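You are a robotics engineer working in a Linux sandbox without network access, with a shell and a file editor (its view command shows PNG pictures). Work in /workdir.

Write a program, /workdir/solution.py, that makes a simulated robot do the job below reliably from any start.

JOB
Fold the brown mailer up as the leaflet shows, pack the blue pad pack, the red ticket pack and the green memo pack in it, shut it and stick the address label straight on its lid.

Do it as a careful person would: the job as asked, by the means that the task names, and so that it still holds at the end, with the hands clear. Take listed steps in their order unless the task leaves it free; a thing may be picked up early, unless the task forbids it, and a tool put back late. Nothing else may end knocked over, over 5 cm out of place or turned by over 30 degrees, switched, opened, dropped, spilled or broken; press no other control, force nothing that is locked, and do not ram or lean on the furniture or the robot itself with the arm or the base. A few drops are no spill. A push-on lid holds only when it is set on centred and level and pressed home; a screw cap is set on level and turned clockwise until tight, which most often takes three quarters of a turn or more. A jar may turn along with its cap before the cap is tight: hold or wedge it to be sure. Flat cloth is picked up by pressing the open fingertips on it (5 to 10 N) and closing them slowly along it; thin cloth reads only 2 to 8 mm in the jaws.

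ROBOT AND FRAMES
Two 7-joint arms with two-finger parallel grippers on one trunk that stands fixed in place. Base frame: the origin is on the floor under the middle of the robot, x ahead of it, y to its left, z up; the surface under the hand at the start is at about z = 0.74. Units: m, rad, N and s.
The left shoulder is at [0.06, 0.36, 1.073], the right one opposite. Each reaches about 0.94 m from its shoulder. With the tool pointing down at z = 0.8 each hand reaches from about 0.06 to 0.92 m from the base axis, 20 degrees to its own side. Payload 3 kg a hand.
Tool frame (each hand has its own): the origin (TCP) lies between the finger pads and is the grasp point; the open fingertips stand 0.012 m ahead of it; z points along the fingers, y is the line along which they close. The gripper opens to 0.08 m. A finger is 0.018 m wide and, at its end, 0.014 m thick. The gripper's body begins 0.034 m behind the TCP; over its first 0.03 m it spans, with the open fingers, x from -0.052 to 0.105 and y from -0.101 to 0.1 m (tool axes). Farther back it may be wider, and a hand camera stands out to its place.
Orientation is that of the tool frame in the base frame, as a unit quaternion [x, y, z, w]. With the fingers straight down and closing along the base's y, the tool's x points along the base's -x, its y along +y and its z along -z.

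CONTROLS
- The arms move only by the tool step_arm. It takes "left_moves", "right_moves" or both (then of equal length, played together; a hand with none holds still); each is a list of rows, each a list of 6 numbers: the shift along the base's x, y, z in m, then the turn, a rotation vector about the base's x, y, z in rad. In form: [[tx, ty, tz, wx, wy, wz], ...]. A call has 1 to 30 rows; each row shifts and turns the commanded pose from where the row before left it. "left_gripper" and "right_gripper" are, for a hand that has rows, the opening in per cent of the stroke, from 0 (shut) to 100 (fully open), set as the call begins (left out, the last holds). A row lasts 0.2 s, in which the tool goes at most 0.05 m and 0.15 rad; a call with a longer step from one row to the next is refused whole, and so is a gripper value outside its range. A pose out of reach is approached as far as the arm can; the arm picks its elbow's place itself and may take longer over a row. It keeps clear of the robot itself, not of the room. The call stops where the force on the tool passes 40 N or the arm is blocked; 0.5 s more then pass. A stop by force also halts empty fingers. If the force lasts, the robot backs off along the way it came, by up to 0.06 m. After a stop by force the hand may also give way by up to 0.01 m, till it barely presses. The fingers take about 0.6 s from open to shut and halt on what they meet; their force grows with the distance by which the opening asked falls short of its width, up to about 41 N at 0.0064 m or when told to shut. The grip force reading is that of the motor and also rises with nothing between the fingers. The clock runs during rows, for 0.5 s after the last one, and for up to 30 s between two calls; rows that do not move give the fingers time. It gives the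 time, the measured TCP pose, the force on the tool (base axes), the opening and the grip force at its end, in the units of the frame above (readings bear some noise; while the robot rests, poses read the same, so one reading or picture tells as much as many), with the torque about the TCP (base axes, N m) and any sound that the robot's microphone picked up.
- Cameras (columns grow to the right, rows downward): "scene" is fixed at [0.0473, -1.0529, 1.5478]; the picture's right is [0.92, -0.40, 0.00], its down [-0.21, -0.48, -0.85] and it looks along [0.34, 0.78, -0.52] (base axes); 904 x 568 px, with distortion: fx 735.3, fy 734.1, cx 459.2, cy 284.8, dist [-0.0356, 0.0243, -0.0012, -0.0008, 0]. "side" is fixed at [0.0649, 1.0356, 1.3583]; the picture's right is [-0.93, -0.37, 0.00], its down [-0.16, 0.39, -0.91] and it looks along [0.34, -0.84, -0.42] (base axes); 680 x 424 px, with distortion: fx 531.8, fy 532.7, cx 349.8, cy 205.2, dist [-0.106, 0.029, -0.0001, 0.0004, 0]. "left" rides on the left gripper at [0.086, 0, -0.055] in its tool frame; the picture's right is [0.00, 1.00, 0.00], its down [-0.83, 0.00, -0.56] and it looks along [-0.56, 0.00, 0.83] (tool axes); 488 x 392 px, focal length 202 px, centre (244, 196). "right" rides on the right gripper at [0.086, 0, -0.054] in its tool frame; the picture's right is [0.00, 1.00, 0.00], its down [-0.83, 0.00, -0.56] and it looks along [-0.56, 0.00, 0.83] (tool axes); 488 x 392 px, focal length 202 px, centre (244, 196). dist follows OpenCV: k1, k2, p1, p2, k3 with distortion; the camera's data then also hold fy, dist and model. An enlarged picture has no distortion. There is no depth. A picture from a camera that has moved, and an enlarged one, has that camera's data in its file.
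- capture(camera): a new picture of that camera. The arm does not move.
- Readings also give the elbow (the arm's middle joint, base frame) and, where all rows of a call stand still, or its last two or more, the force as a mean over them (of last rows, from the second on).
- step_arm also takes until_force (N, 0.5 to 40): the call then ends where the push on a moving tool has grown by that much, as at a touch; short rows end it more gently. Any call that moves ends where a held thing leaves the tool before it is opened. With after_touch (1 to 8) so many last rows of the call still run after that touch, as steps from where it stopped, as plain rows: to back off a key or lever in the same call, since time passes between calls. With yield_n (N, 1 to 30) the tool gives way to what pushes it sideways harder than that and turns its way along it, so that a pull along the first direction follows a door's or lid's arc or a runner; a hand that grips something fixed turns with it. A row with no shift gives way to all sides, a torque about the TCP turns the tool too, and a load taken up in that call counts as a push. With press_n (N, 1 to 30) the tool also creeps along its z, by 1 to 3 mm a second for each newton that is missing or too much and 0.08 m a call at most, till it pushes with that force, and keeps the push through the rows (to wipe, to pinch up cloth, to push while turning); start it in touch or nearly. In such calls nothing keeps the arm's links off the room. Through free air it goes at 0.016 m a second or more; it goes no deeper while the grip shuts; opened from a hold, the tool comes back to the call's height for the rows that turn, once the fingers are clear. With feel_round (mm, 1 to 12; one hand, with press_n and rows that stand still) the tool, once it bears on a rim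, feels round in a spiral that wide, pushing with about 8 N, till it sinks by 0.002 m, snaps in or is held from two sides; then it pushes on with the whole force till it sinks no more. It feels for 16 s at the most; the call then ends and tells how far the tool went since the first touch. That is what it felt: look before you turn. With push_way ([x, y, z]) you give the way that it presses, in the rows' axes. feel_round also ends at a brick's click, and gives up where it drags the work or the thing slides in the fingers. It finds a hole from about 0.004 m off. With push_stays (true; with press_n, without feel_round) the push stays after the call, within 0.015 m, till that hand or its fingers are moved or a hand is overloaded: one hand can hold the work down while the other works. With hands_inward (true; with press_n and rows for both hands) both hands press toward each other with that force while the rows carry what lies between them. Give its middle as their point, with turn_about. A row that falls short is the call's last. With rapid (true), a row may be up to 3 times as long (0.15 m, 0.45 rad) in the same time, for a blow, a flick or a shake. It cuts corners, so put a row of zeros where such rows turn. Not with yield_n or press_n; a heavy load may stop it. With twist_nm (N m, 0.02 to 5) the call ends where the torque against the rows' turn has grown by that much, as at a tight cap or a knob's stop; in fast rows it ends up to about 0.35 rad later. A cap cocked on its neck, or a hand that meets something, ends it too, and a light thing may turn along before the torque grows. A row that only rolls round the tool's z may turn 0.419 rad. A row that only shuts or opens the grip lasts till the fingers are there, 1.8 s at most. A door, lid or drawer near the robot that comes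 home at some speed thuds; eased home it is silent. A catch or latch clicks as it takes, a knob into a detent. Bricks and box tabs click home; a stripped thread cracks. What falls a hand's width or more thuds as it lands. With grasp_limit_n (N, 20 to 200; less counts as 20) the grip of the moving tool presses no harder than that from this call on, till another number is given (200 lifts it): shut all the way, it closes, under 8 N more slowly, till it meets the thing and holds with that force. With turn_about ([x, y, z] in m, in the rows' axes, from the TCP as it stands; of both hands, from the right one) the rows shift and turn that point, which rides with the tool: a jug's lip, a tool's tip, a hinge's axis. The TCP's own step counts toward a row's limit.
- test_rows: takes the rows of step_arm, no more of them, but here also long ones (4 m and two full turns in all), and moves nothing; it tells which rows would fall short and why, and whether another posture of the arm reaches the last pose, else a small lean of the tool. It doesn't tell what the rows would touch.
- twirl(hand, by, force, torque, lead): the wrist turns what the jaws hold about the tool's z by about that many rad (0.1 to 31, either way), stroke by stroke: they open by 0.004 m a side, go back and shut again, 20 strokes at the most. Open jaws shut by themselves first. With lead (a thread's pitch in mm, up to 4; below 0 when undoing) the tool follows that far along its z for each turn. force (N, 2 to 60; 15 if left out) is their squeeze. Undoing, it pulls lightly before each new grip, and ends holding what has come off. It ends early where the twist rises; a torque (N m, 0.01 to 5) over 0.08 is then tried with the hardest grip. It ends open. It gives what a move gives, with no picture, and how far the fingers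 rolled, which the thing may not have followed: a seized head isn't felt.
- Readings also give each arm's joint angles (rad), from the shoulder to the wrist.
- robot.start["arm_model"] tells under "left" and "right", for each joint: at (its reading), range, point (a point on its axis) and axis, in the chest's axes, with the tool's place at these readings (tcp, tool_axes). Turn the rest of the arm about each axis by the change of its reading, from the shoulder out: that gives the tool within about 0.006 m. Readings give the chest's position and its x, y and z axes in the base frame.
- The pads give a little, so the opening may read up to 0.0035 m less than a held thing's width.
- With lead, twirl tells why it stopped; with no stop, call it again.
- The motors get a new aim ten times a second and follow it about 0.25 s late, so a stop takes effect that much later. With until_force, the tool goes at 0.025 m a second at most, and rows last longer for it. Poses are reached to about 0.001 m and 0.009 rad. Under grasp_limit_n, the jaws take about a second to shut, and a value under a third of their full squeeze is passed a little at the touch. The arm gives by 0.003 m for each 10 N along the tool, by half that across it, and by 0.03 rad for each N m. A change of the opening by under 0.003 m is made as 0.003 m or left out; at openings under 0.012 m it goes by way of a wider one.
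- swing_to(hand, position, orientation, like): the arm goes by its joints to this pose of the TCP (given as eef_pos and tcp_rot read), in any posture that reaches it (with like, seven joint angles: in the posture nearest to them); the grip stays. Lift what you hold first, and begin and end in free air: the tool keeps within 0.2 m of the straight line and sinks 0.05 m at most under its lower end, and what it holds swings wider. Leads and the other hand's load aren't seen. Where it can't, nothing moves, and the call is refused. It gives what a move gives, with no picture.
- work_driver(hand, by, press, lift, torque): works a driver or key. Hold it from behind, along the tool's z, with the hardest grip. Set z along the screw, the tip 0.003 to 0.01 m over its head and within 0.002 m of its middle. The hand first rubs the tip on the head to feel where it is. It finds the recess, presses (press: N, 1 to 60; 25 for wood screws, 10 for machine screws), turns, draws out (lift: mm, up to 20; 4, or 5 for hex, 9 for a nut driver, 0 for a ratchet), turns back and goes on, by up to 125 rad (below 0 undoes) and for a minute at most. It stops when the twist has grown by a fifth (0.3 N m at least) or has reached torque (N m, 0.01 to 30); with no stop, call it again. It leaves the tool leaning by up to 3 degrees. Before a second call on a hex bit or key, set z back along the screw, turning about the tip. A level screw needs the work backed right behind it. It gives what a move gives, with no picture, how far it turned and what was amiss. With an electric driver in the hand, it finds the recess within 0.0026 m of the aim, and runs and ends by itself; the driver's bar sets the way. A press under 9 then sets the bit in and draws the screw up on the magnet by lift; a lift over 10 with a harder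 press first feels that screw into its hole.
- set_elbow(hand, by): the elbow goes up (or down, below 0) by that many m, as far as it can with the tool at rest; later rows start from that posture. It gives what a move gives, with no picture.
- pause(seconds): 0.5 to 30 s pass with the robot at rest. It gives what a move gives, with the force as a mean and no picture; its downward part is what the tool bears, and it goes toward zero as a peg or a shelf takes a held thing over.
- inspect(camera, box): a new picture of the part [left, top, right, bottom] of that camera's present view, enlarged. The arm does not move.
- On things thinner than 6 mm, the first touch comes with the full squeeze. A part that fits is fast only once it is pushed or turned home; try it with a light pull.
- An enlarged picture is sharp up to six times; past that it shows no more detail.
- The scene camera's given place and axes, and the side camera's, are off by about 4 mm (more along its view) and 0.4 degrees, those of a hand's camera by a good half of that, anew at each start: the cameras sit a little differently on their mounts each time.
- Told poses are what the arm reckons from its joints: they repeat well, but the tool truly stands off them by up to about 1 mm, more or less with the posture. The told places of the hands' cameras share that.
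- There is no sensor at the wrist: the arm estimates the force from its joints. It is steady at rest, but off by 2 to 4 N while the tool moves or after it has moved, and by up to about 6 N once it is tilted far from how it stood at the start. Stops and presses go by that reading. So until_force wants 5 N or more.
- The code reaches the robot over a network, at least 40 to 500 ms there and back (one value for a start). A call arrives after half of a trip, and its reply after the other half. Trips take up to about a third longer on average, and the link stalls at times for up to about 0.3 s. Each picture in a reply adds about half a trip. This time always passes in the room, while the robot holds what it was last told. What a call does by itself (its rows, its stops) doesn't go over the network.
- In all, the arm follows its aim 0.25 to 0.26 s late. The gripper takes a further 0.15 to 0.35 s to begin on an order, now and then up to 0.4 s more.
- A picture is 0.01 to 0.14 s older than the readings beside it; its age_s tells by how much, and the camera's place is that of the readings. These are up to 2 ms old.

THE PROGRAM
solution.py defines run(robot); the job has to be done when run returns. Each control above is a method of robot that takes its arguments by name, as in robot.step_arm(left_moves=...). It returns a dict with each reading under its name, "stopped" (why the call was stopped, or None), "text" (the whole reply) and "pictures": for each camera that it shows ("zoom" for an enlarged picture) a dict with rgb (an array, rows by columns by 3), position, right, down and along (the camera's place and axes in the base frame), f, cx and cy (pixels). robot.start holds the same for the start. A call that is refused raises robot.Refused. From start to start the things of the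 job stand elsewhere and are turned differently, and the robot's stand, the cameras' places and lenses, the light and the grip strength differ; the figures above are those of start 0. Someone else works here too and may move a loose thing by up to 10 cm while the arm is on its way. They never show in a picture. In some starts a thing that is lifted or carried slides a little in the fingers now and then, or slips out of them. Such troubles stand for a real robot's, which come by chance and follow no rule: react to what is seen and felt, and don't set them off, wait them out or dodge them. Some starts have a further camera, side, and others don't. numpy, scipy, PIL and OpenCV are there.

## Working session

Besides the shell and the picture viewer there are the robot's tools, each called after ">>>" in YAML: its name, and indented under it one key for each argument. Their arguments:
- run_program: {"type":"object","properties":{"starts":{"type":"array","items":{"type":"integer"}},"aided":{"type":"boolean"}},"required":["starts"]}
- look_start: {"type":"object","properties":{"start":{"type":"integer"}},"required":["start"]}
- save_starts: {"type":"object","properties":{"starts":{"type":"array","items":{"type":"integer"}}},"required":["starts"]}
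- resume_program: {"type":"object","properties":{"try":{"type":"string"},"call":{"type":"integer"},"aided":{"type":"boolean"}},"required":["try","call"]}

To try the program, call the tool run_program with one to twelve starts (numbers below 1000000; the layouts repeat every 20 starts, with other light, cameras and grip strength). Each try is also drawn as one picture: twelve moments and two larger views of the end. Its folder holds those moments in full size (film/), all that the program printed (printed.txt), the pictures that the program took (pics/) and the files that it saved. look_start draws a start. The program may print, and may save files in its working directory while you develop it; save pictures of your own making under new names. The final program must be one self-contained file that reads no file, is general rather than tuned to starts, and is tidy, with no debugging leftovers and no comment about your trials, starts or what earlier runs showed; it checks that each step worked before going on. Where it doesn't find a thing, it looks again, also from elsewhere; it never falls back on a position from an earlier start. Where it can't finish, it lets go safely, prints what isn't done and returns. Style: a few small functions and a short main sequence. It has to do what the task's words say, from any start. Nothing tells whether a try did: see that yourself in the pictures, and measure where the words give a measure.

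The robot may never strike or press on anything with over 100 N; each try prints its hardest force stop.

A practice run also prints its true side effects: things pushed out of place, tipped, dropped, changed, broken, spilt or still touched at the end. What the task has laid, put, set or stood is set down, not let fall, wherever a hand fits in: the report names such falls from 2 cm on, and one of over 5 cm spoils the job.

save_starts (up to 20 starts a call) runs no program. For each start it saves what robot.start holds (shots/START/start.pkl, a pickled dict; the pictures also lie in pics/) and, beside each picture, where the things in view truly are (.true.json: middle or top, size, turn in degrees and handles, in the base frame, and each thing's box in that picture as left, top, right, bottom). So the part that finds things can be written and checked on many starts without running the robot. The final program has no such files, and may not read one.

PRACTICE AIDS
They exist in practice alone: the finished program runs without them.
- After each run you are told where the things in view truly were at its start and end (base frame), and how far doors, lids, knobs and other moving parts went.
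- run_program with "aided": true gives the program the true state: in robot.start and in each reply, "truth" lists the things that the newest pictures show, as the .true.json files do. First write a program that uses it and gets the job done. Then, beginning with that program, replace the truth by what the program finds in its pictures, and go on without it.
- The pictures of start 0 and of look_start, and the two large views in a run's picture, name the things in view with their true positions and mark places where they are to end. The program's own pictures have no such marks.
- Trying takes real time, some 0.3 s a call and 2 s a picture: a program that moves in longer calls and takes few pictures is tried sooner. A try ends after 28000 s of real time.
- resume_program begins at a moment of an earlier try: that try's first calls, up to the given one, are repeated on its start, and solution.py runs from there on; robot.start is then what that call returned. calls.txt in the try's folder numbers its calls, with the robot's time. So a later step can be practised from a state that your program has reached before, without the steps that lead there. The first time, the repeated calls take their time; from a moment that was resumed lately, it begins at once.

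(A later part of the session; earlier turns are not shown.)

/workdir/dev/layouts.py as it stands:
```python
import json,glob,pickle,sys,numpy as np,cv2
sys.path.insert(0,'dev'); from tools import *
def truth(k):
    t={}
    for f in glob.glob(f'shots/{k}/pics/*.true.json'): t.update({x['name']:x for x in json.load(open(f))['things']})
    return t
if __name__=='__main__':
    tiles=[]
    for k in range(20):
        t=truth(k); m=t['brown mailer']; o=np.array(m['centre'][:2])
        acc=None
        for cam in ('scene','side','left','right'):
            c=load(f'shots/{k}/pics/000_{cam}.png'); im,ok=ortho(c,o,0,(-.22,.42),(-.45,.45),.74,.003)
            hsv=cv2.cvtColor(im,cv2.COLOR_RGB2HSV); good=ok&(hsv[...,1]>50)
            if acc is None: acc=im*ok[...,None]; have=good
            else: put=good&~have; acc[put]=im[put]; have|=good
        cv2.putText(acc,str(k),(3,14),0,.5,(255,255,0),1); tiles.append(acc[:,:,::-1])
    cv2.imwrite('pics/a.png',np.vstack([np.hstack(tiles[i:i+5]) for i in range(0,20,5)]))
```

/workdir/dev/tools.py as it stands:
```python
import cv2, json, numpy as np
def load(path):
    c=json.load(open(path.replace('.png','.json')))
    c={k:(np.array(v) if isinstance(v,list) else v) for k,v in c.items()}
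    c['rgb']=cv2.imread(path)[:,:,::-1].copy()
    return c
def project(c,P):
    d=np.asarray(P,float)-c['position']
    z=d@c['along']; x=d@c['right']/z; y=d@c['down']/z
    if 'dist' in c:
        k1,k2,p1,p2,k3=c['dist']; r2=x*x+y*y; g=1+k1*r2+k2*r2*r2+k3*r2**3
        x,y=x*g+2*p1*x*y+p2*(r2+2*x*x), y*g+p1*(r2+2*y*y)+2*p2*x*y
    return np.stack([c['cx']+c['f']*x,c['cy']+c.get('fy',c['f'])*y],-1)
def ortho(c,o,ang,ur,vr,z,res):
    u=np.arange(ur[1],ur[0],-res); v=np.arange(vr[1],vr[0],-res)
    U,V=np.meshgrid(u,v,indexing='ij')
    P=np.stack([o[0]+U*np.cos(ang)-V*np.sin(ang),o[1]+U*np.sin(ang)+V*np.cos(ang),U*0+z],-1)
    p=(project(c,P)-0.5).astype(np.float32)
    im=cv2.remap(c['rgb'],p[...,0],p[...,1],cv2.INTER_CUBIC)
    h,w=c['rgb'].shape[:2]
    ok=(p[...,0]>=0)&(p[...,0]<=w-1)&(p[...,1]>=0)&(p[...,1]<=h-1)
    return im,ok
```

```bash
cd /workdir; cat src/c.py
```

```text
class Bench:
    """The robot, the table and what is known of the things on it."""

    def __init__(self, robot):
        self.robot, self.readings, self.clicks = robot, robot.start, 0
        self.hands = self.right, self.left = Hand(self, 'right', -1), Hand(self, 'left', 1)
        self.mailer = Thing('brown mailer', 'brown', mailer_panels())
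        self.mailer.state['x'] = 450
        self.packs = [Slab('blue pad pack', 'blue', 120, 52, PACK_HEIGHT),
                      Slab('red ticket pack', 'red', 100, 50, PACK_HEIGHT),
                      Slab('green memo pack', 'green', 85, 55, PACK_HEIGHT)]
        self.label = Slab('address label', 'white', 60, 80, 0.2)
        self.label.state['z'] = LABEL_HEIGHT
        self.table = self.clutter = None

    @property
    def rehearsing(self):
        return self.left.path is not None

    def call(self, control, **arguments):
        try:
            self.readings = getattr(self.robot, control)(**arguments)
        except self.robot.Refused as refusal:
            raise Trouble(f'{control} refused: {refusal}')
        self.clicks += 'click' in self.readings['text']
        return self.readings

    def check(self, condition, complaint):
        if not (condition or self.rehearsing):
            raise Trouble(complaint)

    def rehearse(self, action):
        """The path along which the action would take each hand."""
        actors = [*self.hands, self.mailer, self.label, *self.packs]
        saved = [{key: copy(value) if isinstance(value, dict) else value for key, value in vars(actor).items()}
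                 for actor in actors]
        for hand in self.hands:
            hand.path = [hand.aim]
        action()
        paths = {hand: hand.path for hand in self.hands}
        for actor, attributes in zip(actors, saved):
            vars(actor).update(attributes)
        return paths

    def recognise(self, thing, views):
        """Fit the thing where it is expected, else wherever on the table it shows."""
        expected = dict(thing.state)
        for anywhere in (False, True):
            if anywhere:
                search(thing, views, GRID[::2, ::2][self.table[::2, ::2]])
            if fit(thing, views) > 0.6 and showing(thing, views) > 0.3:
                thing.fresh = []
                return True
            thing.state.update(expected)
        return False

    def locate(self, *things):
        """Look at the things, from more places if need be; True if the first is about where it was."""
        if self.rehearsing:
            return True
        before = things[0].place
        views = [hand.view() for hand in self.hands]
        missing = [thing for thing in things if not self.recognise(thing, views)]
        if missing:
            for hand in self.hands:
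                if hand.parked:
                    hand.look_down()
                    views.append(hand.view())
                    hand.park()
        for thing in missing:
            self.check(self.recognise(thing, views), f'cannot find the {thing.name}')
        return np.abs(things[0].place - before).max() < 4

    def survey(self):
        """Find the table and the things, and learn from the flat blank how the cameras sit."""
        views = []
        for hand in self.hands:
            hand.look_down()
            views.append(hand.view())
        self.table = footprint([GRID[bare_table(views)]])
        search(self.mailer, views, GRID[::2, ::2][self.table[::2, ::2]])
        for hand in self.hands:
            hand.park()
            views.append(hand.view())
        agreement = fit(self.mailer, views, [hand.mount for hand in self.hands])
        self.check(agreement > 0.7, f'cannot find the {self.mailer.name}')
        bare = bare_table(views)
        self.table = footprint([GRID[bare]])
        for thing in (*self.packs, self.label):
            if not self.recognise(thing, views):
                self.locate(thing)
        known = footprint([solid for thing in (self.mailer, *self.packs) for solid in thing.solids(thing.frame)])
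        known = grown(known, 7) | grown(footprint([placed(self.label.frame, FEEDER)]), 15)
        self.clutter = grown(shrunk(shrunk(self.table, 5) & ~bare & ~known, 5), 5)

    def best_place(self, action, liked, places, pack_room=0, keep_off=()):
        """The one of the places (x, y, yaw) for the mailer, near the liked one, with room for the action."""
        box = self.mailer
        own = filled(box.solids(np.eye(4)))
        cost, hands = (((places - liked) / (50, 70, 15)) ** 2).sum(1), []
        for hand, path in self.rehearse(action).items():
            poses = np.linalg.inv(box.frame) @ traced([path[0], *path])
            hands += [np.c_[placed(pose, HAND_BALLS[:, :3]), HAND_BALLS[:, 3]] for pose in poses]
            cost += 0.02 * hand.arm.stretch(poses, places) ** 2
        hands = np.concatenate(hands)
        to_packs = distances_to(footprint([pack.solids(pack.frame)[0] for pack in self.packs]))
        to_feeder = distances_to(footprint([placed(self.label.frame, FEEDER)]))
        for distances, top, weight in ((to_packs, PACK_HEIGHT + 5, 0.02), (to_feeder, LABEL_HEIGHT + 12, 0.1),
                                       (distances_to(self.clutter), TALL, 0.05)):
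            cost += weight * lack(distances, np.r_[own, hands], top, places, 15) ** 2
            for share in (0.3, 0.6):
                cost += weight * lack(distances, own, top, box.place + share * (places - box.place), 0) ** 2
        cost += lack(distances_to(self.table), hands, -3, places, 8) ** 2
        if box.state['front']:
            cost += lack(distances_to(~self.table), own[np.abs(own[:, 1]) < 200], CARD, places, 12) ** 2
        if pack_room:
            cost += 0.02 * lack(to_packs, own, np.inf, places, pack_room) ** 2
        if len(keep_off):
            cost += 0.05 * lack(distances_to(footprint(keep_off)), own, np.inf, places, 0) ** 2
        return dict(zip(('x', 'y', 'yaw'), places[cost.argmin()]))

    def let_go(self):
        """Open the hands and take them clear, the one that is farther out first."""
        for hand in sorted(self.hands, key=lambda hand: -hand.aim[2, 3]):
            try:
                if not hand.parked:
                    hand.aim = hand.measured()
                    hand.grip(max(40, 1000 * hand.reading('gripper_width')))
                    hand.rise(60)
                    hand.park()
            except Trouble as trouble:
                print(trouble)
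        self.mailer.state['pitch'] = 0.0


def perform(hand, action, holding=False):
    """Do the action, after the parked hand has taken the best posture for it."""
    if not hand.bench.rehearsing:
        hand.take_posture(hand.bench.rehearse(action)[hand], holding)
    action()


def approach(hand, thing, pose, grip, height=200):
    """Go to `pose()` beside a loose thing, and follow it if it has been moved meanwhile."""
    for _ in range(4):
        hand.travel(pose(), grip, height)
        if hand.bench.locate(thing):
            return
    raise Trouble(f'the {thing.name} does not stay in place')


# ------------------------------------------------ holding and moving the mailer

def pin(hand, box, point, toward, tilt, x, force=28, grip=72):
    """Press the fingertips on a flat panel, with the hand leaning out of the way."""
    def pose():
        return box.tool(point + CARD * H, lean(toward, tilt), x, (9 * np.sign(toward @ x), 0, 12))

    approach(hand, box, lambda: rigid(30 * H) @ pose(), grip)
    hand.touch(pose())
    hand.press(force)


def unpin(hand):
    hand.rise(40)
    hand.park()


def drag(hand, box, place, top):
    """Shift the mailer under pressing fingertips."""
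    approach(hand, box, lambda: box.tool((10, 0, top + 25), -H, -U), 72)
    hand.touch(box.tool((10, 0, top), -H, -U))
    shift = (place['x'] - box.state['x'], place['y'] - box.state['y'], 0)
    hand.go(rigid(shift) @ hand.aim, step=4, press_n=8, push_way=[0, 0, -1])
    box.state.update(place)
    unpin(hand)
    hand.bench.locate(box)


def front_grip(hand, box, fold, back=0):
    grip = tool(FRONT_CREASE + 58 * hand.out + (52 + back) * H, lean(hand.out, 20), hand.out)
    return box.frame @ about(FRONT_CREASE, (fold - 90) * V) @ grip


def hold_front(hand, box):
    """Pinch the front wall and stand it upright."""
    approach(hand, box, lambda: front_grip(hand, box, box.state['front'], 50), 44)
    hand.go(front_grip(hand, box, box.state['front']), step=15)
    hand.grip(0)
    hand.bench.check(hand.holds(0.5, 6), 'missed the front wall')
    hand.go(*[front_grip(hand, box, fold) for fold in np.linspace(box.state['front'], 90, 4)], step=8)
    box.state['front'] = 90


def release_front(hand, box):
    hand.grip(50)
    hand.go(front_grip(hand, box, 85, 60), step=20)


def side_grip(hand, box, back=0):
    fingers = lean(-U, 24)
    return box.tool(-33 * U + 79 * hand.out + 58 * H - back * fingers, fingers, -U)


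def hold_side(hand, box):
    approach(hand, box, lambda: side_grip(hand, box, 60), 40, height=270)
    hand.go(side_grip(hand, box), step=15)
    hand.grip(0)
    hand.bench.check(hand.holds(4, 14), 'missed the side wall')


def release_side(hand, box):
    hand.grip(40)
    hand.go(side_grip(hand, box, 70), step=20)


def pin_rim(hand, box):
    """Press on the outer edge of a side wall, which leaves the inside and the lid's way free."""
    def pose():
        return box.tool(-8 * U + 80 * hand.out + 77.7 * H, lean(hand.out, 38), hand.out, (-9, 0, 12))

    approach(hand, box, lambda: moved(pose(), box.frame[:3, :3] @ (30 * hand.out + 12 * H)), 0)
    hand.touch(pose())
    hand.press(22)


def carry(hand, box, step=12, **goal):
    """Bring the held mailer to a new place, pitch or fold of its front wall."""
    def front_wall():
        return box.frame @ about(FRONT_CREASE, box.state['front'] * V)

    grip, start, poses = np.linalg.inv(front_wall()) @ hand.aim, dict(box.state), []
    for share in np.linspace(0, 1, 9)[1:]:
        box.state.update({key: start[key] + share * (end - start[key]) for key, end in goal.items()})
        poses.append(front_wall() @ grip)
    hand.go(*poses, step=step)
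    hand.bench.check(hand.holds(0.5, 14), f'the {box.name} slipped out of the fingers')


# -------------------------------------------------------------------- folding

def on_panel(crease, flat, fold, reach, off=MID):
    """A point `reach` along a panel that is folded up from `flat`, and `off` behind its middle."""
    return crease + reach * arc(flat, H, fold) + off * arc(flat, H, fold - 90)


def resting(point, normal, z, x, y=0, half=13.5):
    """The tool pose whose fingertip, centred on the tool's `y`, rests on a plane through the point."""
    axes = tool(point, z, x)[:3, :3]
    return tool(point + normal * (np.abs(normal @ axes) @ (9, half, 0)), z, x, (0, y, 12))


def fold_front_wall(hand, box):
    """Lift the overhanging wall from below and bend it well past upright."""
    def at(fold, reach, tilt=20, depth=12):
        point = on_panel(FRONT_CREASE + 35 * hand.out, -U, fold, reach)
        return box.tool(point, lean(-U, tilt), -U, (-9, 0, depth))

    hand.travel(at(20, 90, 14, 2), 0)
    hand.go(at(0, 84, 14, 2), at(0, 76, 14, 2), step=10)
    hand.go(*[at(fold, 69, 14 + fold / 4, 2) for fold in (0, *range(4, 40, 5))], step=4)
    hand.go(*[at(fold, 68, 24, 2) for fold in range(45, 76, 6)], step=8)
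    hand.go(*[at(fold, 58) for fold in (*range(85, 136, 10), 143)], step=6, wait=50)
    hand.go(*[at(fold, 60) for fold in (130, 110, 90, 70)], at(55, 70), at(65, 130, 10), step=20)


def break_back_crease(holder, box):
    """Swing the base up against the pinned back wall, which leaves the lid standing off the table."""
    hand, front = holder.other, box.state['front']
    pin(hand, box, 100 * U + 28 * hand.out, U, 36, -U, force=20)
    carry(holder, box, step=15, pitch=64, front=front - 40)
    carry(holder, box, step=15, pitch=20, front=front - 12)
    hand.go(moved(hand.aim, 60 * hand.out + 200 * H), step=20)
    hand.reckon()
    carry(holder, box, step=15, pitch=0, front=front)


def under_tuck(hand, box, fold, v=67.5):
    point = on_panel(BACK_CREASE + v * hand.out, U, fold, 190, 17)
    return box.tool(point, lean(hand.out, 55), -hand.out, (0, 0, -3))


def reach_under_tuck(hand, box):
    hand.travel(under_tuck(hand, box, 20, 100), 0, height=150)
    hand.go(*[under_tuck(hand, box, fold) for fold in (20, 32, 38)], step=15)


def sweep_back_wall(hand, box):
    """With a finger under the tuck's side edge, take the lid and the back wall over."""
    hand.go(*[under_tuck(hand, box, fold) for fold in (44, 52, *range(60, 131, 10), 136, 142)], step=20, wait=50)
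    hand.go(*[under_tuck(hand, box, fold) for fold in (130, 115, 100, 85, 70)], under_tuck(hand, box, 68, 190))


def crease_back_wall(hand, box):
    """Push on the back wall itself, so that it stays upright."""
    def at(fold):
        point = on_panel(BACK_CREASE + 35 * hand.out, U, fold, 60)
        return box.frame @ resting(point, arc(U, H, fold - 90), lean(U, np.clip(130 - fold, 5, 50)), U)

    def behind(shift):
        return moved(at(66), box.frame[:3, :3] @ shift)

    hand.travel(behind(40 * (U + H)), 0, height=290)
    hand.go(*map(at, (66, 78, 90, 100, 110)), step=8)
    hand.go(*map(at, (120, 128, 134, 140, 144, 148)), step=4, wait=50)
    hand.go(*map(at, (135, 120, 105, 90, 75, 66)), behind(40 * (U + H)),
            behind(80 * U + 50 * hand.out + 150 * H), step=20)


def nudge_back_wall(hand, box):
    """Tip the standing lid forward: the back ears pass the side wall's top only from an upright back wall."""
    def at(fold, reach=215):
        return box.tool(on_panel(BACK_CREASE + 45 * hand.out, U, fold, reach, 10.5), -H, -U)

    hand.travel(at(55), 0, height=270)
    hand.go(*map(at, (65, 75, 85, 100)), step=15, wait=4)
    hand.go(*map(at, (85, 75, 70)), at(70, 260), step=20)


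def fold_front_ear(hand, box):
    def at(fold, reach=36):
        behind = arc(-U, hand.out, fold)
        point = -BASE_U * U + EAR_V * hand.out + 38 * H + reach * arc(hand.out, U, fold)
        point += behind * (MID + np.abs(behind) @ (9, 6.75, 0))
        return box.tool(point, -H, -U, (0, -42.75 * hand.sign, 12))

    hand.travel(at(-15), 72)
    hand.go(*map(at, (*range(0, 136, 15), 145, 152)), step=8, wait=25)
    hand.go(*map(at, (130, 110, 90, 70)), at(70, 100), step=20)


def fold_back_ear(hand, box):
    """Hook the ear from behind with one finger, the hand leaning clear of the standing lid."""
    def at(fold, tilt, height=42, du=0, dv=0):
        behind = arc(U, hand.out, fold)
        thick = 9 / np.cos(np.radians(tilt)) + max(0, 60 - height) * np.tan(np.radians(tilt)) * (fold < 90)
        point = (BASE_U + du) * U + (EAR_V + dv) * hand.out + height * H + 38 * arc(hand.out, -U, fold)
        point += behind * (MID + np.abs(behind) @ (thick, 6.75, 0))
        x = arc(-U, -H, tilt)
        fingers = turned(lean(-U, tilt), x * hand.sign * 18 * np.clip(1.5 - fold / 60, 0.3, 1))
        return box.tool(point, fingers, x, (0, -42.75 * hand.sign, 12))

    hand.travel(at(0, 40, 70, -25, 20), 72)
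    hand.go(at(0, 40, 49, -10, 20), at(0, 40, 49, 20, 20), at(0, 40, 49, 20), step=10)
    hand.go(at(0, 40, 48), at(15, 40, 47), at(30, 38, 45), at(45, 36, 44), at(60, 33), at(75, 28),
            at(90, 25, 40, 2), at(105, 25, 38, 4), at(120, 25, 38, 7), at(135, 28, 38, 10),
            at(145, 30, 38, 13), at(153, 30, 38, 16), step=8, wait=25)
    hand.go(*[at(fold, 25, 40, 5) for fold in (130, 110, 90, 75)], at(75, 20, 100, -20), step=20)


def on_side(hand, outer, top, inner, reach):
    """A point on the outside of the inner wall, for these three folds of the side."""
    crease = (BASE_V * hand.out + MID * H + WALL * arc(hand.out, H, outer)
              + WALL_TOP * arc(hand.out, H, outer + top))
    return on_panel(crease, hand.out, outer + top + inner, reach)


def raise_side(hand, box):
    """The holder tips the mailer to let a finger under the side, which then stands it up and bends it in."""
    holder, out = hand.other, hand.out

    def under(point, tilt, depth):
        return box.tool(point + 25 * U, lean(out, tilt), out, (-9, 0, depth))

    def against(folds, reach, tilt, yaw=90, u=0, opened=False):
        fingers = lean(out, tilt)
        x = turned(arc(out, -H, tilt), -hand.sign * yaw * fingers)
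        finger = (-38.75 * hand.sign, 6.75) if opened else ()
        return box.frame @ resting(on_side(hand, *folds, reach) + u * U, arc(out, H, sum(folds) - 90),
                                   fingers, x, *finger)

    level, far = holder.aim, BASE_V if box.state[f'{holder.name} top'] > 45 else 230
    tip = about(-far * out, hand.sign * np.degrees(28 / (230 + far)) * U)
    hand.travel(under(on_side(hand, 0, 0, 0, 90) + 28 * H, 20, -6), 0)
    holder.go(box.frame @ tip @ np.linalg.inv(box.frame) @ level, step=6, wait=2)
    hand.go(under(on_side(hand, 0, 0, 0, 68) + 28 * H, 20, -6), under(on_side(hand, 7, 7, 6, 67), 24, -6), step=6)
    holder.go(level, step=4)
    hand.go(*[under(on_side(hand, outer, 7, 6, 67), 30, -6) for outer in range(12, 37, 6)],
            *[under(on_side(hand, outer, 7, 6, 67), 19 + 0.3 * outer, 0) for outer in range(42, 61, 6)], step=10)
    hand.go(against((70, 7, 6), 54, 28, 0, 20),
            *[against((76, 7, 6), 52, 25, yaw) for yaw in (20, 40, 60, 75, 90)], step=10)
    hand.go(against((76, 7, 6), 52, 25, opened=True), wait=0)
    hand.grip(64)
    hand.go(*[against((outer, top, 9), 50, 25, opened=True)
              for outer, top in ((84, 8), (90, 12), (90, 30), (90, 45), (90, 58))],
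            *[against((90, top, 10), 46, 20, u=7, opened=True) for top in (70, 82, 92)], step=8)
    for top, inner, tilt in ((105, 12, 12), (108, 25, 5), (108, 38, -3)):
        point = on_side(hand, 90, top, inner, 40)
        opening = (85 - point @ out) / np.cos(np.radians(tilt))
        hand.go(box.tool(point + 7 * U, lean(out, tilt), -U, (0, -hand.sign * opening / 2, 12)), step=6)
        hand.grip(opening)


def lock_side(hand, box):
    """Squeeze the inner wall down between the fingers and press its tab into the slot."""
    def astride(tilt, opening, height, depth):
        point = 7 * U + 85 * hand.out + height * H
        return box.tool(point, lean(hand.out, tilt), -U, (0, hand.sign * opening / 2, depth))

    clicks = hand.bench.clicks
    hand.go(astride(-13, 34, 50, -6), step=6)
    for opening, grip in ((28, 28), (22, 22), (19, 0)):
        hand.go(astride(-13, opening, 50, -6), grip=grip, step=2, wait=3)
    hand.go(astride(0, 10, 30, 12), step=6, wait=2)
    hand.go(wait=20, press_n=30)
    hand.rise(12)
    hand.grip(40)
    hand.go(box.tool(80 * hand.out + 130 * H, -H, -U))
    hand.bench.check(hand.bench.clicks > clicks, f'the {hand.name} side wall did not lock')


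def on_lid(back, reach, off=0):
    """A point `reach` up the lid, which leans back by `back`, and `off` its middle toward the inside."""
    return 52.6 * U + 72.4 * H + reach * arc(H, U, back) + off * arc(-U, H, back)


def on_tuck(back, tuck_back, reach, off=0):
    return on_lid(back, LID) + reach * arc(H, U, tuck_back) + off * arc(-U, H, tuck_back)


def fold_wing(hand, box):
    """Sweep the wing in with one finger; the lid gives way backward as it goes."""
    def at(fold, back, side_tilt=0, tilt=-10, height=52, reach=48):
        behind = arc(U, hand.out, fold)
        point = on_lid(back, height) + WING_V * hand.out
        across = reach * arc(hand.out, -U, fold) + behind * (MID + np.abs(behind) @ (9, 6.75, 0))
        x = arc(-U, H, tilt)
        fingers = turned(lean(U, tilt), x * hand.sign * side_tilt)
        return box.tool(point + turned(across, back * V), fingers, x, (0, -42.75 * hand.sign, 12))

    hand.travel(at(-12, 12, 25, 18, 45, 100), 72, height=270)
    hand.go(at(-20, 15, 25, 18, 40, 52), step=15)
    hand.go(at(0, 0, 25, 16, 40), at(10, -5, 25, 14, 40), at(22, -5, 25, 12, 40), at(35, -3, 25, 8, 40),
            at(50, 0, 25, 0, 42), at(65, 3, 25, -6, 44), at(80, 6, 25, -10, 46), at(95, 9, 22, -10, 48),
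            at(110, 12, 12, -10, 50), at(125, 16, 4), at(140, 21), at(150, 26), step=8, wait=8)
    hand.go(at(140, 17), at(120, 10, 6, -8), at(100, 8, 15, -5), at(75, 8, 25, 0), at(70, 8, 25, 0, 52, 100), step=20)


def open_lid(hand, box):
    """Take the tuck and lay the lid back, clear of the packs' way; the upright tuck is folded by that."""
    def at(back, tuck_back, reach=46):
        return box.tool(on_tuck(back, tuck_back, reach) + 25 * hand.out, lean(U, tuck_back), hand.out)

    start = 90 - box.state['back'] - box.state['lid']
    hand.travel(at(start, start - box.state['tuck'], 80), 60, height=270)
    hand.go(at(start, start - box.state['tuck']), step=15)
    hand.grip(0)
    hand.bench.check(hand.holds(0.5, 6), 'missed the tuck')
    hand.go(*[at(back, -back / 10) for back in (*range(10, 91, 10), 97, 104)], step=12, wait=4)
    hand.go(*[at(back, 2 - back / 10) for back in (95, 85, 75, 65)], step=15)
    hand.grip(60)
    hand.go(at(65, -4, 110), step=20)


def lower_lid(hand, box):
    """Push the lid forward from behind, so that the wings go in."""
    def at(back, reach=84):
        point = on_lid(back, reach, -MID) + 35 * hand.out
        return box.tool(point, lean(U, np.clip(back / 3, 0, 16)), -U, (9, 0, 12))

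    hand.travel(box.tool(182 * U + 35 * hand.out + 100 * H, -H, -U), 0, height=230)
    hand.go(*map(at, range(80, -77, -12)), step=15, wait=3)
    hand.go(*map(at, (-60, -45, -30, -15)), at(-10, 125), step=15)


def tuck_in(hand, box):
    """With one finger on the lid and one on the tuck, steer the tuck behind the front wall and shut the lid."""
    def at(point, tilt, y=-29):
        return box.tool(point + 15 * hand.out, lean(-U, tilt), hand.out, (0, hand.sign * y, 12))

    def bent(lid, tuck, tilt):
        return at(on_tuck(-lid, -lid - tuck, 43, -MID), tilt)

    hand.travel(bent(10, 50, 0), 58, height=240)
    hand.go(bent(24, 58, 0), bent(34, 62, 4), bent(40, 68, 8), bent(43, 80, 14), bent(45, 92, 18),
            bent(47, 104, 18), bent(50, 115, 18), bent(55, 116, 18), bent(60, 115, 18), step=8)
    hand.go(at(-42 * U + 80 * H, 12), at(-47 * U + 80 * H, 6), at(-54 * U + 79 * H, 0), step=4, turn=3)
    hand.go(at(4 * U + 79 * H, 0, 40), grip=80, step=6, wait=3)
    hand.go(at(4 * U + 72 * H, 0, 40), step=2, wait=4)
    hand.rise(40)


# ------------------------------------------------------------- packs and label

def pack_grip(hand, pack, height):
    """Fingertips at `height` across the pack's middle."""
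    along = U * np.sign(pack.frame[:3, 0] @ hand.out + 1e-6)
    return pack.tool(height * H, -H, along)


def fetch(hand, pack):
    approach(hand, pack, lambda: pack_grip(hand, pack, 45), pack.width + 14, height=230)
    hand.go(pack_grip(hand, pack, PACK_GRIP), step=8)
    hand.go(grip=0, wait=7, grasp_limit_n=20)
    hand.go(pack_grip(hand, pack, 60), step=10)
    hand.bench.check(hand.holds(pack.width - 6, pack.width + 3), f'missed the {pack.name}')


def stow(hand, box, pack, floor):
    """Lower the held pack to `floor`, or as far as the fingers fit between the walls."""
    def at(height):
        return box.tool(height * H, -H, hand.out)

    hand.travel(at(110))
    hand.bench.check(hand.holds(pack.width - 6, pack.width + 3), f'the {pack.name} slipped out of the fingers')
    hand.go(at(88), step=12)
    hand.go(at(max(floor + PACK_GRIP + 1, 29)), step=5, until_force=18)
    hand.bench.check(hand.aim[2, 3] < floor + 50, f'the {pack.name} does not go in')
    hand.grip(pack.width + 8)
    hand.go(at(130), step=12)
    pack.state.update(x=box.state['x'], y=box.state['y'], yaw=box.state['yaw'] + 90, z=floor)


def corner_grip(frame, point, pitch=28, roll=0):
    """The label's front right corner between the fingers, with the root of that tab at `point`."""
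    fingers = turned(lean(-U, 90 - pitch), -roll * U)
    return frame @ tool(np.array(point) - 9 * fingers, fingers, turned(-V, -roll * U))


def peel(hand, label):
    """Peel the label from a corner; pulled by its middle it would lift the feeder."""
    approach(hand, label, lambda: corner_grip(label.frame, (-35, -31, 20)), 24, height=170)
    hand.go(corner_grip(label.frame, (-10, -31, 0)), step=6, wait=2)
    hand.go(grip=0, wait=7, grasp_limit_n=200)
    way = ((-31, 3, 10), (-30, 6, 20), (-28, 11, 28), (-25, 18, 30), (-22, 28, 30), (-19, 40, 30), (-17, 80, 30))
    hand.go(*[corner_grip(label.frame, (-10, v, up), roll=roll) for v, up, roll in way], step=3, turn=4.5)
    hand.go(corner_grip(label.frame, (-20, -17, 100)), step=15)


def lay_label(hand, spot):
    """Lower the held label until it lies on the spot."""
    hand.go(corner_grip(spot, (-5.3, -31, 100)), step=20)
    hand.reckon()
    hand.go(corner_grip(spot, (-5.3, -31, 24)), step=12, wait=2)
    hand.go(corner_grip(spot, (-5.3, -31, 18)), corner_grip(spot, (-7.7, -31, 8.5)),
            corner_grip(spot, (-9, -31, 4), 45), corner_grip(spot, (-10, -31, 0), 65), step=2, turn=4.5, wait=2)


def tack_label(hand, spot):
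    """Dab the label's free part down and keep a finger on it."""
    def at(u, v, up=0):
        return spot @ tool((u, v, up), lean(hand.out, 30), hand.out, (9, 0, 12))

    hand.travel(at(18, 50, 36), 0, height=170)
    for u, v in ((18, 32), (18, 16)):
        hand.touch(at(u, v), force=7)
        hand.rise(10)
    hand.touch(at(5, 28), force=7)
    hand.press(10)


def leave_label(hand, spot):
    hand.grip(8)
    hand.go(*[corner_grip(spot, (u, -31, up), 65) for u, up in ((-14, 5), (-20, 14), (-35, 46))], step=3)


def smooth_label(hand, spot):
    hand.travel(spot @ tool(45 * H, -H, -U))
    for opening in (50, 19, 0):
        hand.grip(opening)
        for u in (20, 0, -20):
            hand.touch(spot @ tool(u * U, -H, -U), above=10, force=7)
            hand.rise(14)
```

```bash
cd /workdir; cat src/d.py; cat dev/dry2.py dev/dryall.py
```

```text
# --------------------------------------------------------------------- stages

PLACES = np.mgrid[330:620:12, -200:201:12, -30:31:7.5].reshape(3, -1).T.astype(float)


def shifts(box):
    """The places that the mailer can be dragged to."""
    return box.place + np.mgrid[-150:151:4, -150:151:10, :1].reshape(3, -1).T


def crease(hand, stroke, fold, least, most):
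    """Make a fold with the stroke, unless it is there already, and see that it stays within these angles."""
    bench, box = hand.bench, hand.bench.mailer
    if least <= box.state[fold] <= most and not bench.rehearsing:
        return
    try:
        perform(hand, lambda: (stroke(hand, box), hand.park()))
    finally:
        box.expect(fold, (least + most) / 2)
    bench.locate(box)
    bench.check(least <= box.state[fold] <= most, f'the fold "{fold}" stands at {box.state[fold]:.0f} degrees')


def while_held(holder, hold, work, liked, **needs):
    """Take hold of the mailer, slide it to where there is room for the work, and do that."""
    bench, box = holder.bench, holder.bench.mailer
    bench.locate(box, bench.label, *bench.packs)
    place = bench.best_place(lambda: (hold(holder, box), work()), liked, PLACES, **needs)

    def action():
        hold(holder, box)
        carry(holder, box, **place)
        holder.other.park()
        bench.locate(box)
        work()

    perform(holder, action, holding=True)


def raise_front_wall(bench):
    box = bench.mailer
    hand = bench.right if box.state['y'] > 4 * box.state['yaw'] else bench.left
    holder = hand.other

    def work():
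        pin(holder, box, 45 * U + 15 * holder.out, U, 36, -U)
        hand.park()
        bench.locate(box)
        crease(hand, fold_front_wall, 'front', 68, 96)
        unpin(holder)

    bench.locate(box, bench.label, *bench.packs)
    place = bench.best_place(work, (460, -30 * hand.sign, box.state['yaw']), shifts(box))
    perform(holder, lambda: drag(holder, box, place, CARD))
    perform(holder, work, holding=True)


def raise_back_wall(bench):
    box, hand, holder = bench.mailer, bench.left, bench.right

    def pin_side():
        release_front(holder, box)
        pin(holder, box, 180 * holder.out, holder.out, 24, holder.out, grip=50)

    def start():
        break_back_crease(holder, box)
        box.expect('back', 25)
        reach_under_tuck(hand, box)
        box.expect('back', 38)
        pin_side()
        box.expect('back', 79)
        sweep_back_wall(hand, box)
        hand.park()

    def work():
        if box.state['back'] < 60:
            perform(hand, start)
            bench.locate(box)
            bench.check(box.state['back'] > 60, 'the back wall did not come up')
        else:
            pin_side()
        box.state['back'] = min(box.state['back'], 78)
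        crease(hand, crease_back_wall, 'back', 79, 93)
        unpin(holder)

    while_held(holder, hold_front, work, (460, 40, 10))


def close_side(bench, hand):
    """Turn both ears in and roll the side wall over them."""
    box, holder = bench.mailer, hand.other
    first = box.state[f'{holder.name} top'] < 45

    def back_ear(hand, box):
        carry(holder, box, pitch=20)
        fold_back_ear(hand, box)
        hand.park()
        carry(holder, box, pitch=0)

    def roll():
        raise_side(hand, box)
        if not first:
            release_front(holder, box)
            holder.park()
        lock_side(hand, box)
        hand.park()

    def work():
        crease(hand, back_ear, f'{hand.name} back ear', 65, 105)
        crease(hand, fold_front_ear, f'{hand.name} front ear', 65, 105)
        if first:
            perform(hand, lambda: (nudge_back_wall(hand, box), hand.park()))
        perform(hand, roll)
        if first:
            release_front(holder, box)
            holder.park()

    while_held(holder, hold_front, work, (490, -30 * hand.sign, -8 * hand.sign))
    for fold, angle in (('front ear', 90), ('back ear', 90), ('outer', 90), ('top', 84), ('inner', 96)):
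        box.fix(f'{hand.name} {fold}', angle)
    box.state.update(front=89, back=89)
    box.slack.update(lid=3, tuck=4)


def fold_lid_flaps(bench, hand):
    """Fold the hand's wing in; after the second wing, lay the lid back."""
    box, holder = bench.mailer, hand.other

    def lay_back(hand, box):
        open_lid(hand, box)
        box.expect('tuck', 60)

    def work():
        crease(hand, fold_wing, f'{hand.name} wing', 84, 110)
        if box.state[f'{holder.name} wing'] > 45:
            crease(hand, lay_back, 'lid', -75, -39)
        release_side(holder, box)
        holder.park()

    while_held(holder, hold_side, work, (490, -20 * hand.sign, -8 * hand.sign))


def pack_up(bench):
    box, hand, holder = bench.mailer, bench.left, bench.right

    def set_down():
        release_front(hand, box)
        hand.park()
        if bench.rehearsing:
            pin_rim(holder, box)
            lower_lid(hand, box)

    while_held(hand, hold_front, set_down, (480, -50, -5), pack_room=85)
    perform(holder, lambda: pin_rim(holder, box), holding=True)
    while bench.packs:
        pack, floor = bench.packs[0], CARD + PACK_HEIGHT * (3 - len(bench.packs))
        bench.locate(box, pack)
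        perform(hand, lambda: (fetch(hand, pack), stow(hand, box, pack, floor)))
        bench.check(showing(pack, [hand.view()]) > 0.3, f'the {pack.name} is not in the mailer')
        bench.packs.pop(0)
        hand.park()
    unpin(holder)


def shut_lid(bench):
    box, hand, holder = bench.mailer, bench.left, bench.right
    bench.locate(box)
    perform(holder, lambda: pin_rim(holder, box), holding=True)
    bench.locate(box)
    crease(hand, lower_lid, 'lid', 5, 51)

    def shut(hand, box):
        tuck_in(hand, box)
        box.fix('tuck', 90)

    crease(hand, shut, 'lid', 86, 96)
    unpin(holder)


def stick_label(bench):
    box, label, hand, helper = bench.mailer, bench.label, bench.right, bench.left

    def spot():
        return box.frame @ rigid(RIM * H - 20 * V)

    def bring():
        peel(hand, label)
        lay_label(hand, spot())

    bench.locate(box, label)
    apron = placed(label.frame, prism(oblong(-200, 0, -150, 60), 0, 0))
    place = bench.best_place(lambda: lay_label(hand, spot()), (500, 0, box.state['yaw']), shifts(box), keep_off=[apron])
    perform(helper, lambda: drag(helper, box, place, RIM))
    perform(hand, bring)
    perform(helper, lambda: tack_label(helper, spot()))
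    leave_label(hand, spot())
    hand.park()
    helper.rise(40)
    smooth_label(helper, spot())
    helper.park()


STAGES = [
    ('find the things', Bench.survey),
    ('raise the front wall', raise_front_wall),
    ('raise the back wall', raise_back_wall),
    ('close the left side', lambda bench: close_side(bench, bench.left)),
    ('close the right side', lambda bench: close_side(bench, bench.right)),
    ('fold the right wing', lambda bench: fold_lid_flaps(bench, bench.right)),
    ('fold the left wing and the tuck', lambda bench: fold_lid_flaps(bench, bench.left)),
    ('put the packs in', pack_up),
    ('shut the lid', shut_lid),
    ('stick the label on', stick_label),
]


def succeeds(bench, name, stage):
    """Try a stage up to three times; each try takes up what is left of it."""
    for _ in range(3):
        try:
            stage(bench)
            return True
        except Trouble as trouble:
            print(f'{name}: {trouble}')
            bench.let_go()
    return False


def run(robot):
    bench = Bench(robot)
    for index, (name, stage) in enumerate(STAGES):
        if not succeeds(bench, name, stage):
            print('not done:', '; '.join(name for name, _ in STAGES[index:]))
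            return
    print('done')
"""Kinematics-only robot for job.py; vision is replaced by belief."""
import sys,pickle,time,numpy as np
sys.path[:0]=['/workdir','/workdir/dev']
import job; from job import *
from layouts import truth
np.set_printoptions(precision=2,suppress=True,linewidth=200)
class Refused(Exception): pass
class Dry:
    Refused=Refused
    def __init__(s,k=18):
        s.start=pickle.load(open(f'/workdir/shots/{k}/start.pkl','rb')); s.t=0
        s.arm={h:Arm(s.start['arm_model'][h],np.array(s.start['chest position']),g) for h,g in(('left',1),('right',-1))}
        s.q={h:np.array([s.start[h+'_joint angles']]) for h in s.arm}; s.cmd={}
        for h,a in s.arm.items():
            x,R,_,_=a.forward(s.q[h]); s.cmd[h]=rigid(x[0]); s.cmd[h][:3,:3]=Rotation.from_matrix(R[0]).as_matrix()
        s.start.update(s.reply()); s.reset()
    def reset(s): s.lim=(9,''); s.sv=(999,''); s.gap=(999,''); s.err=0; s.swings=0
    def reply(s,stopped=None):
        r={'stopped':stopped,'text':'click','time_s':s.t}
        for h in s.arm:
            r[h+'_eef_pos']=(s.cmd[h][:3,3]+TABLE)/1000; r[h+'_tcp_rot']=Rotation.from_matrix(s.cmd[h][:3,:3]).as_quat(); r[h+'_joint angles']=s.q[h][0]; r[h+'_gripper_width']=.005
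        return r
    def follow(s,h):
        a=s.arm[h]
        for _ in range(8):
            q,J=a.toward(s.q[h],s.cmd[h]); q=np.clip(q,a.limits[:,0],a.limits[:,1]); d=np.abs(q-s.q[h]).max(); s.q[h]=q
            if d<.02: break
        else: s.err=max(s.err,np.linalg.norm(a.forward(q)[0]-s.cmd[h][:3,3]))
        m=np.minimum(q-a.limits[:,0],a.limits[:,1]-q)[0]; w=s.where()
        s.lim=min(s.lim,(round(m.min(),2),f'{h[0]}{m.argmin()+1} {w}')); s.sv=min(s.sv,(round(np.linalg.svd(J[0],compute_uv=False)[-1]),f'{h[0]} {w}'))
        A,B=[s.arm[x].balls(s.q[x])[0] for x in s.arm]; G=np.linalg.norm(A[:,None]-B,axis=2)-RADII[:,None]-RADII
        s.gap=min(s.gap,(round(min(G[:5].min(),G[:,:5].min())),f'{h[0]} {w}'))
    def where(s):
        f=sys._getframe(3)
        while f.f_code.co_name in('go','travel','call','touch','rise','approach','grip','press','take_posture'): f=f.f_back
        return f.f_code.co_name
    def step_arm(s,left_moves=None,right_moves=None,until_force=None,**kw):
        h,rows=('left',left_moves) if left_moves else ('right',right_moves); s.t+=.2*len(rows)+.8
        for r in rows:
            assert np.linalg.norm(r[:3])<=.05 and np.linalg.norm(r[3:])<=.15
            if any(r): s.cmd[h]=moved(s.cmd[h],np.array(r[:3])*1000,np.degrees(r[3:])); s.follow(h)
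        if until_force and until_force<10: s.cmd[h]=rigid(8*H)@s.cmd[h]; return s.reply('as much as was asked')
        return s.reply()
    def swing_to(s,hand,position,orientation,like):
        s.q[hand]=np.array([like]); s.follow(hand); s.t+=6; s.swings+=1; return s.reply()
def believe():
    def locate(self,*things):
        for t in things: t.fresh=[]
        return True
    Bench.locate=locate; Hand.holds=lambda *a:True; Hand.view=lambda s:None; job.showing=lambda *a:1
def bench_at(x,y,yaw,k=18):
    b=Bench(Dry(k)); b.mailer.state.update(x=x,y=y,yaw=yaw)
    for h in b.hands: h.park()
    return b
from dry2 import *
from tools import load
import os
def maps(k):
    f=f'/tmp/map{k}.pkl'
    if not os.path.exists(f):
        V_=[]
        for c in('scene','side','left','right'):
            p=load(f'/workdir/shots/{k}/pics/000_{c}.png')
            if 'dist' in p: p['rgb']=cv2.undistort(p['rgb'],np.array([[p['f'],0,p['cx']],[0,p['f'],p['cy']],[0,0,1]]),p['dist'])
            V_.append(View(p,table_colour(p['rgb']),np.zeros(6)))
        pickle.dump(bare_table(V_),open(f,'wb'))
    return pickle.load(open(f,'rb'))
def setup(k):
    os.chdir('/workdir'); t=truth(k); b=Bench(Dry(k))
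    for th in(b.mailer,*b.packs,b.label):
        x=t.get(th.name); w=x['yaw']+90*(th in(b.mailer,b.label)); th.state.update(x=x['centre'][0]*1000,y=x['centre'][1]*1000,yaw=(w+90)%180-90)
    bare=maps(k); cols=[c.argmax() for c in bare.T[70:200] if c.any()]; e=int(np.percentile(cols,25))
    b.table=footprint([GRID[bare]]); b.table[:e]=False; b.table[e:e+60,40:int(np.argwhere(bare)[:,1].max())]=True
    m=b.mailer.state; b.clutter=(GRID[...,0]>m['x']+320)&shrunk(b.table,5)&~bare&(abs(GRID[...,1]-m['y']-30)<170); b.clutter=grown(shrunk(b.clutter,5),5)
    for h in b.hands: h.look_down()
    for h in b.hands: h.park()
    return b,100+5*e
def one(k):
    b,edge=setup(k); r=b.robot; out=[f'== {k} edge {edge} box {b.mailer.place} label {b.label.place}']; info={}
    orig=job.lack
    for name,stage in STAGES[1:]:
        r.reset(); stage(b); o=''
        if r.lim[0]<.1: o+=f' LIM{r.lim}'
        if r.sv[0]<20: o+=f' SV{r.sv}'
        if r.gap[0]<20: o+=f' GAP{r.gap}'
        if r.err>1: o+=f' ERR{r.err:.0f}'
        p=b.mailer.place
        out.append(f'{name.split()[-2][:2]+name.split()[-1][:2]}({p[0]:.0f},{p[1]:.0f},{p[2]:.0f})'+(f'c{b.cost:.0f}' if getattr(b,'cost',0)>6 else '')+o); b.cost=0
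    return out[0]+f' t={r.t:.0f}\n   '+' '.join(out[1:])
if __name__=='__main__':
    src=open('/workdir/job.py').read().replace("        return dict(zip(('x', 'y', 'yaw'), places","        self.cost=cost.min()\n        return dict(zip(('x', 'y', 'yaw'), places")
    exec(src,job.__dict__); globals().update({k:v for k,v in vars(job).items() if k[0]!='_'}); import dry2; dry2.Bench=job.Bench; dry2.Hand=job.Hand; believe()
    from multiprocessing import Pool
    with Pool(2) as P:
        for o in P.imap(one,eval(sys.argv[1])): print(o,flush=True)
```

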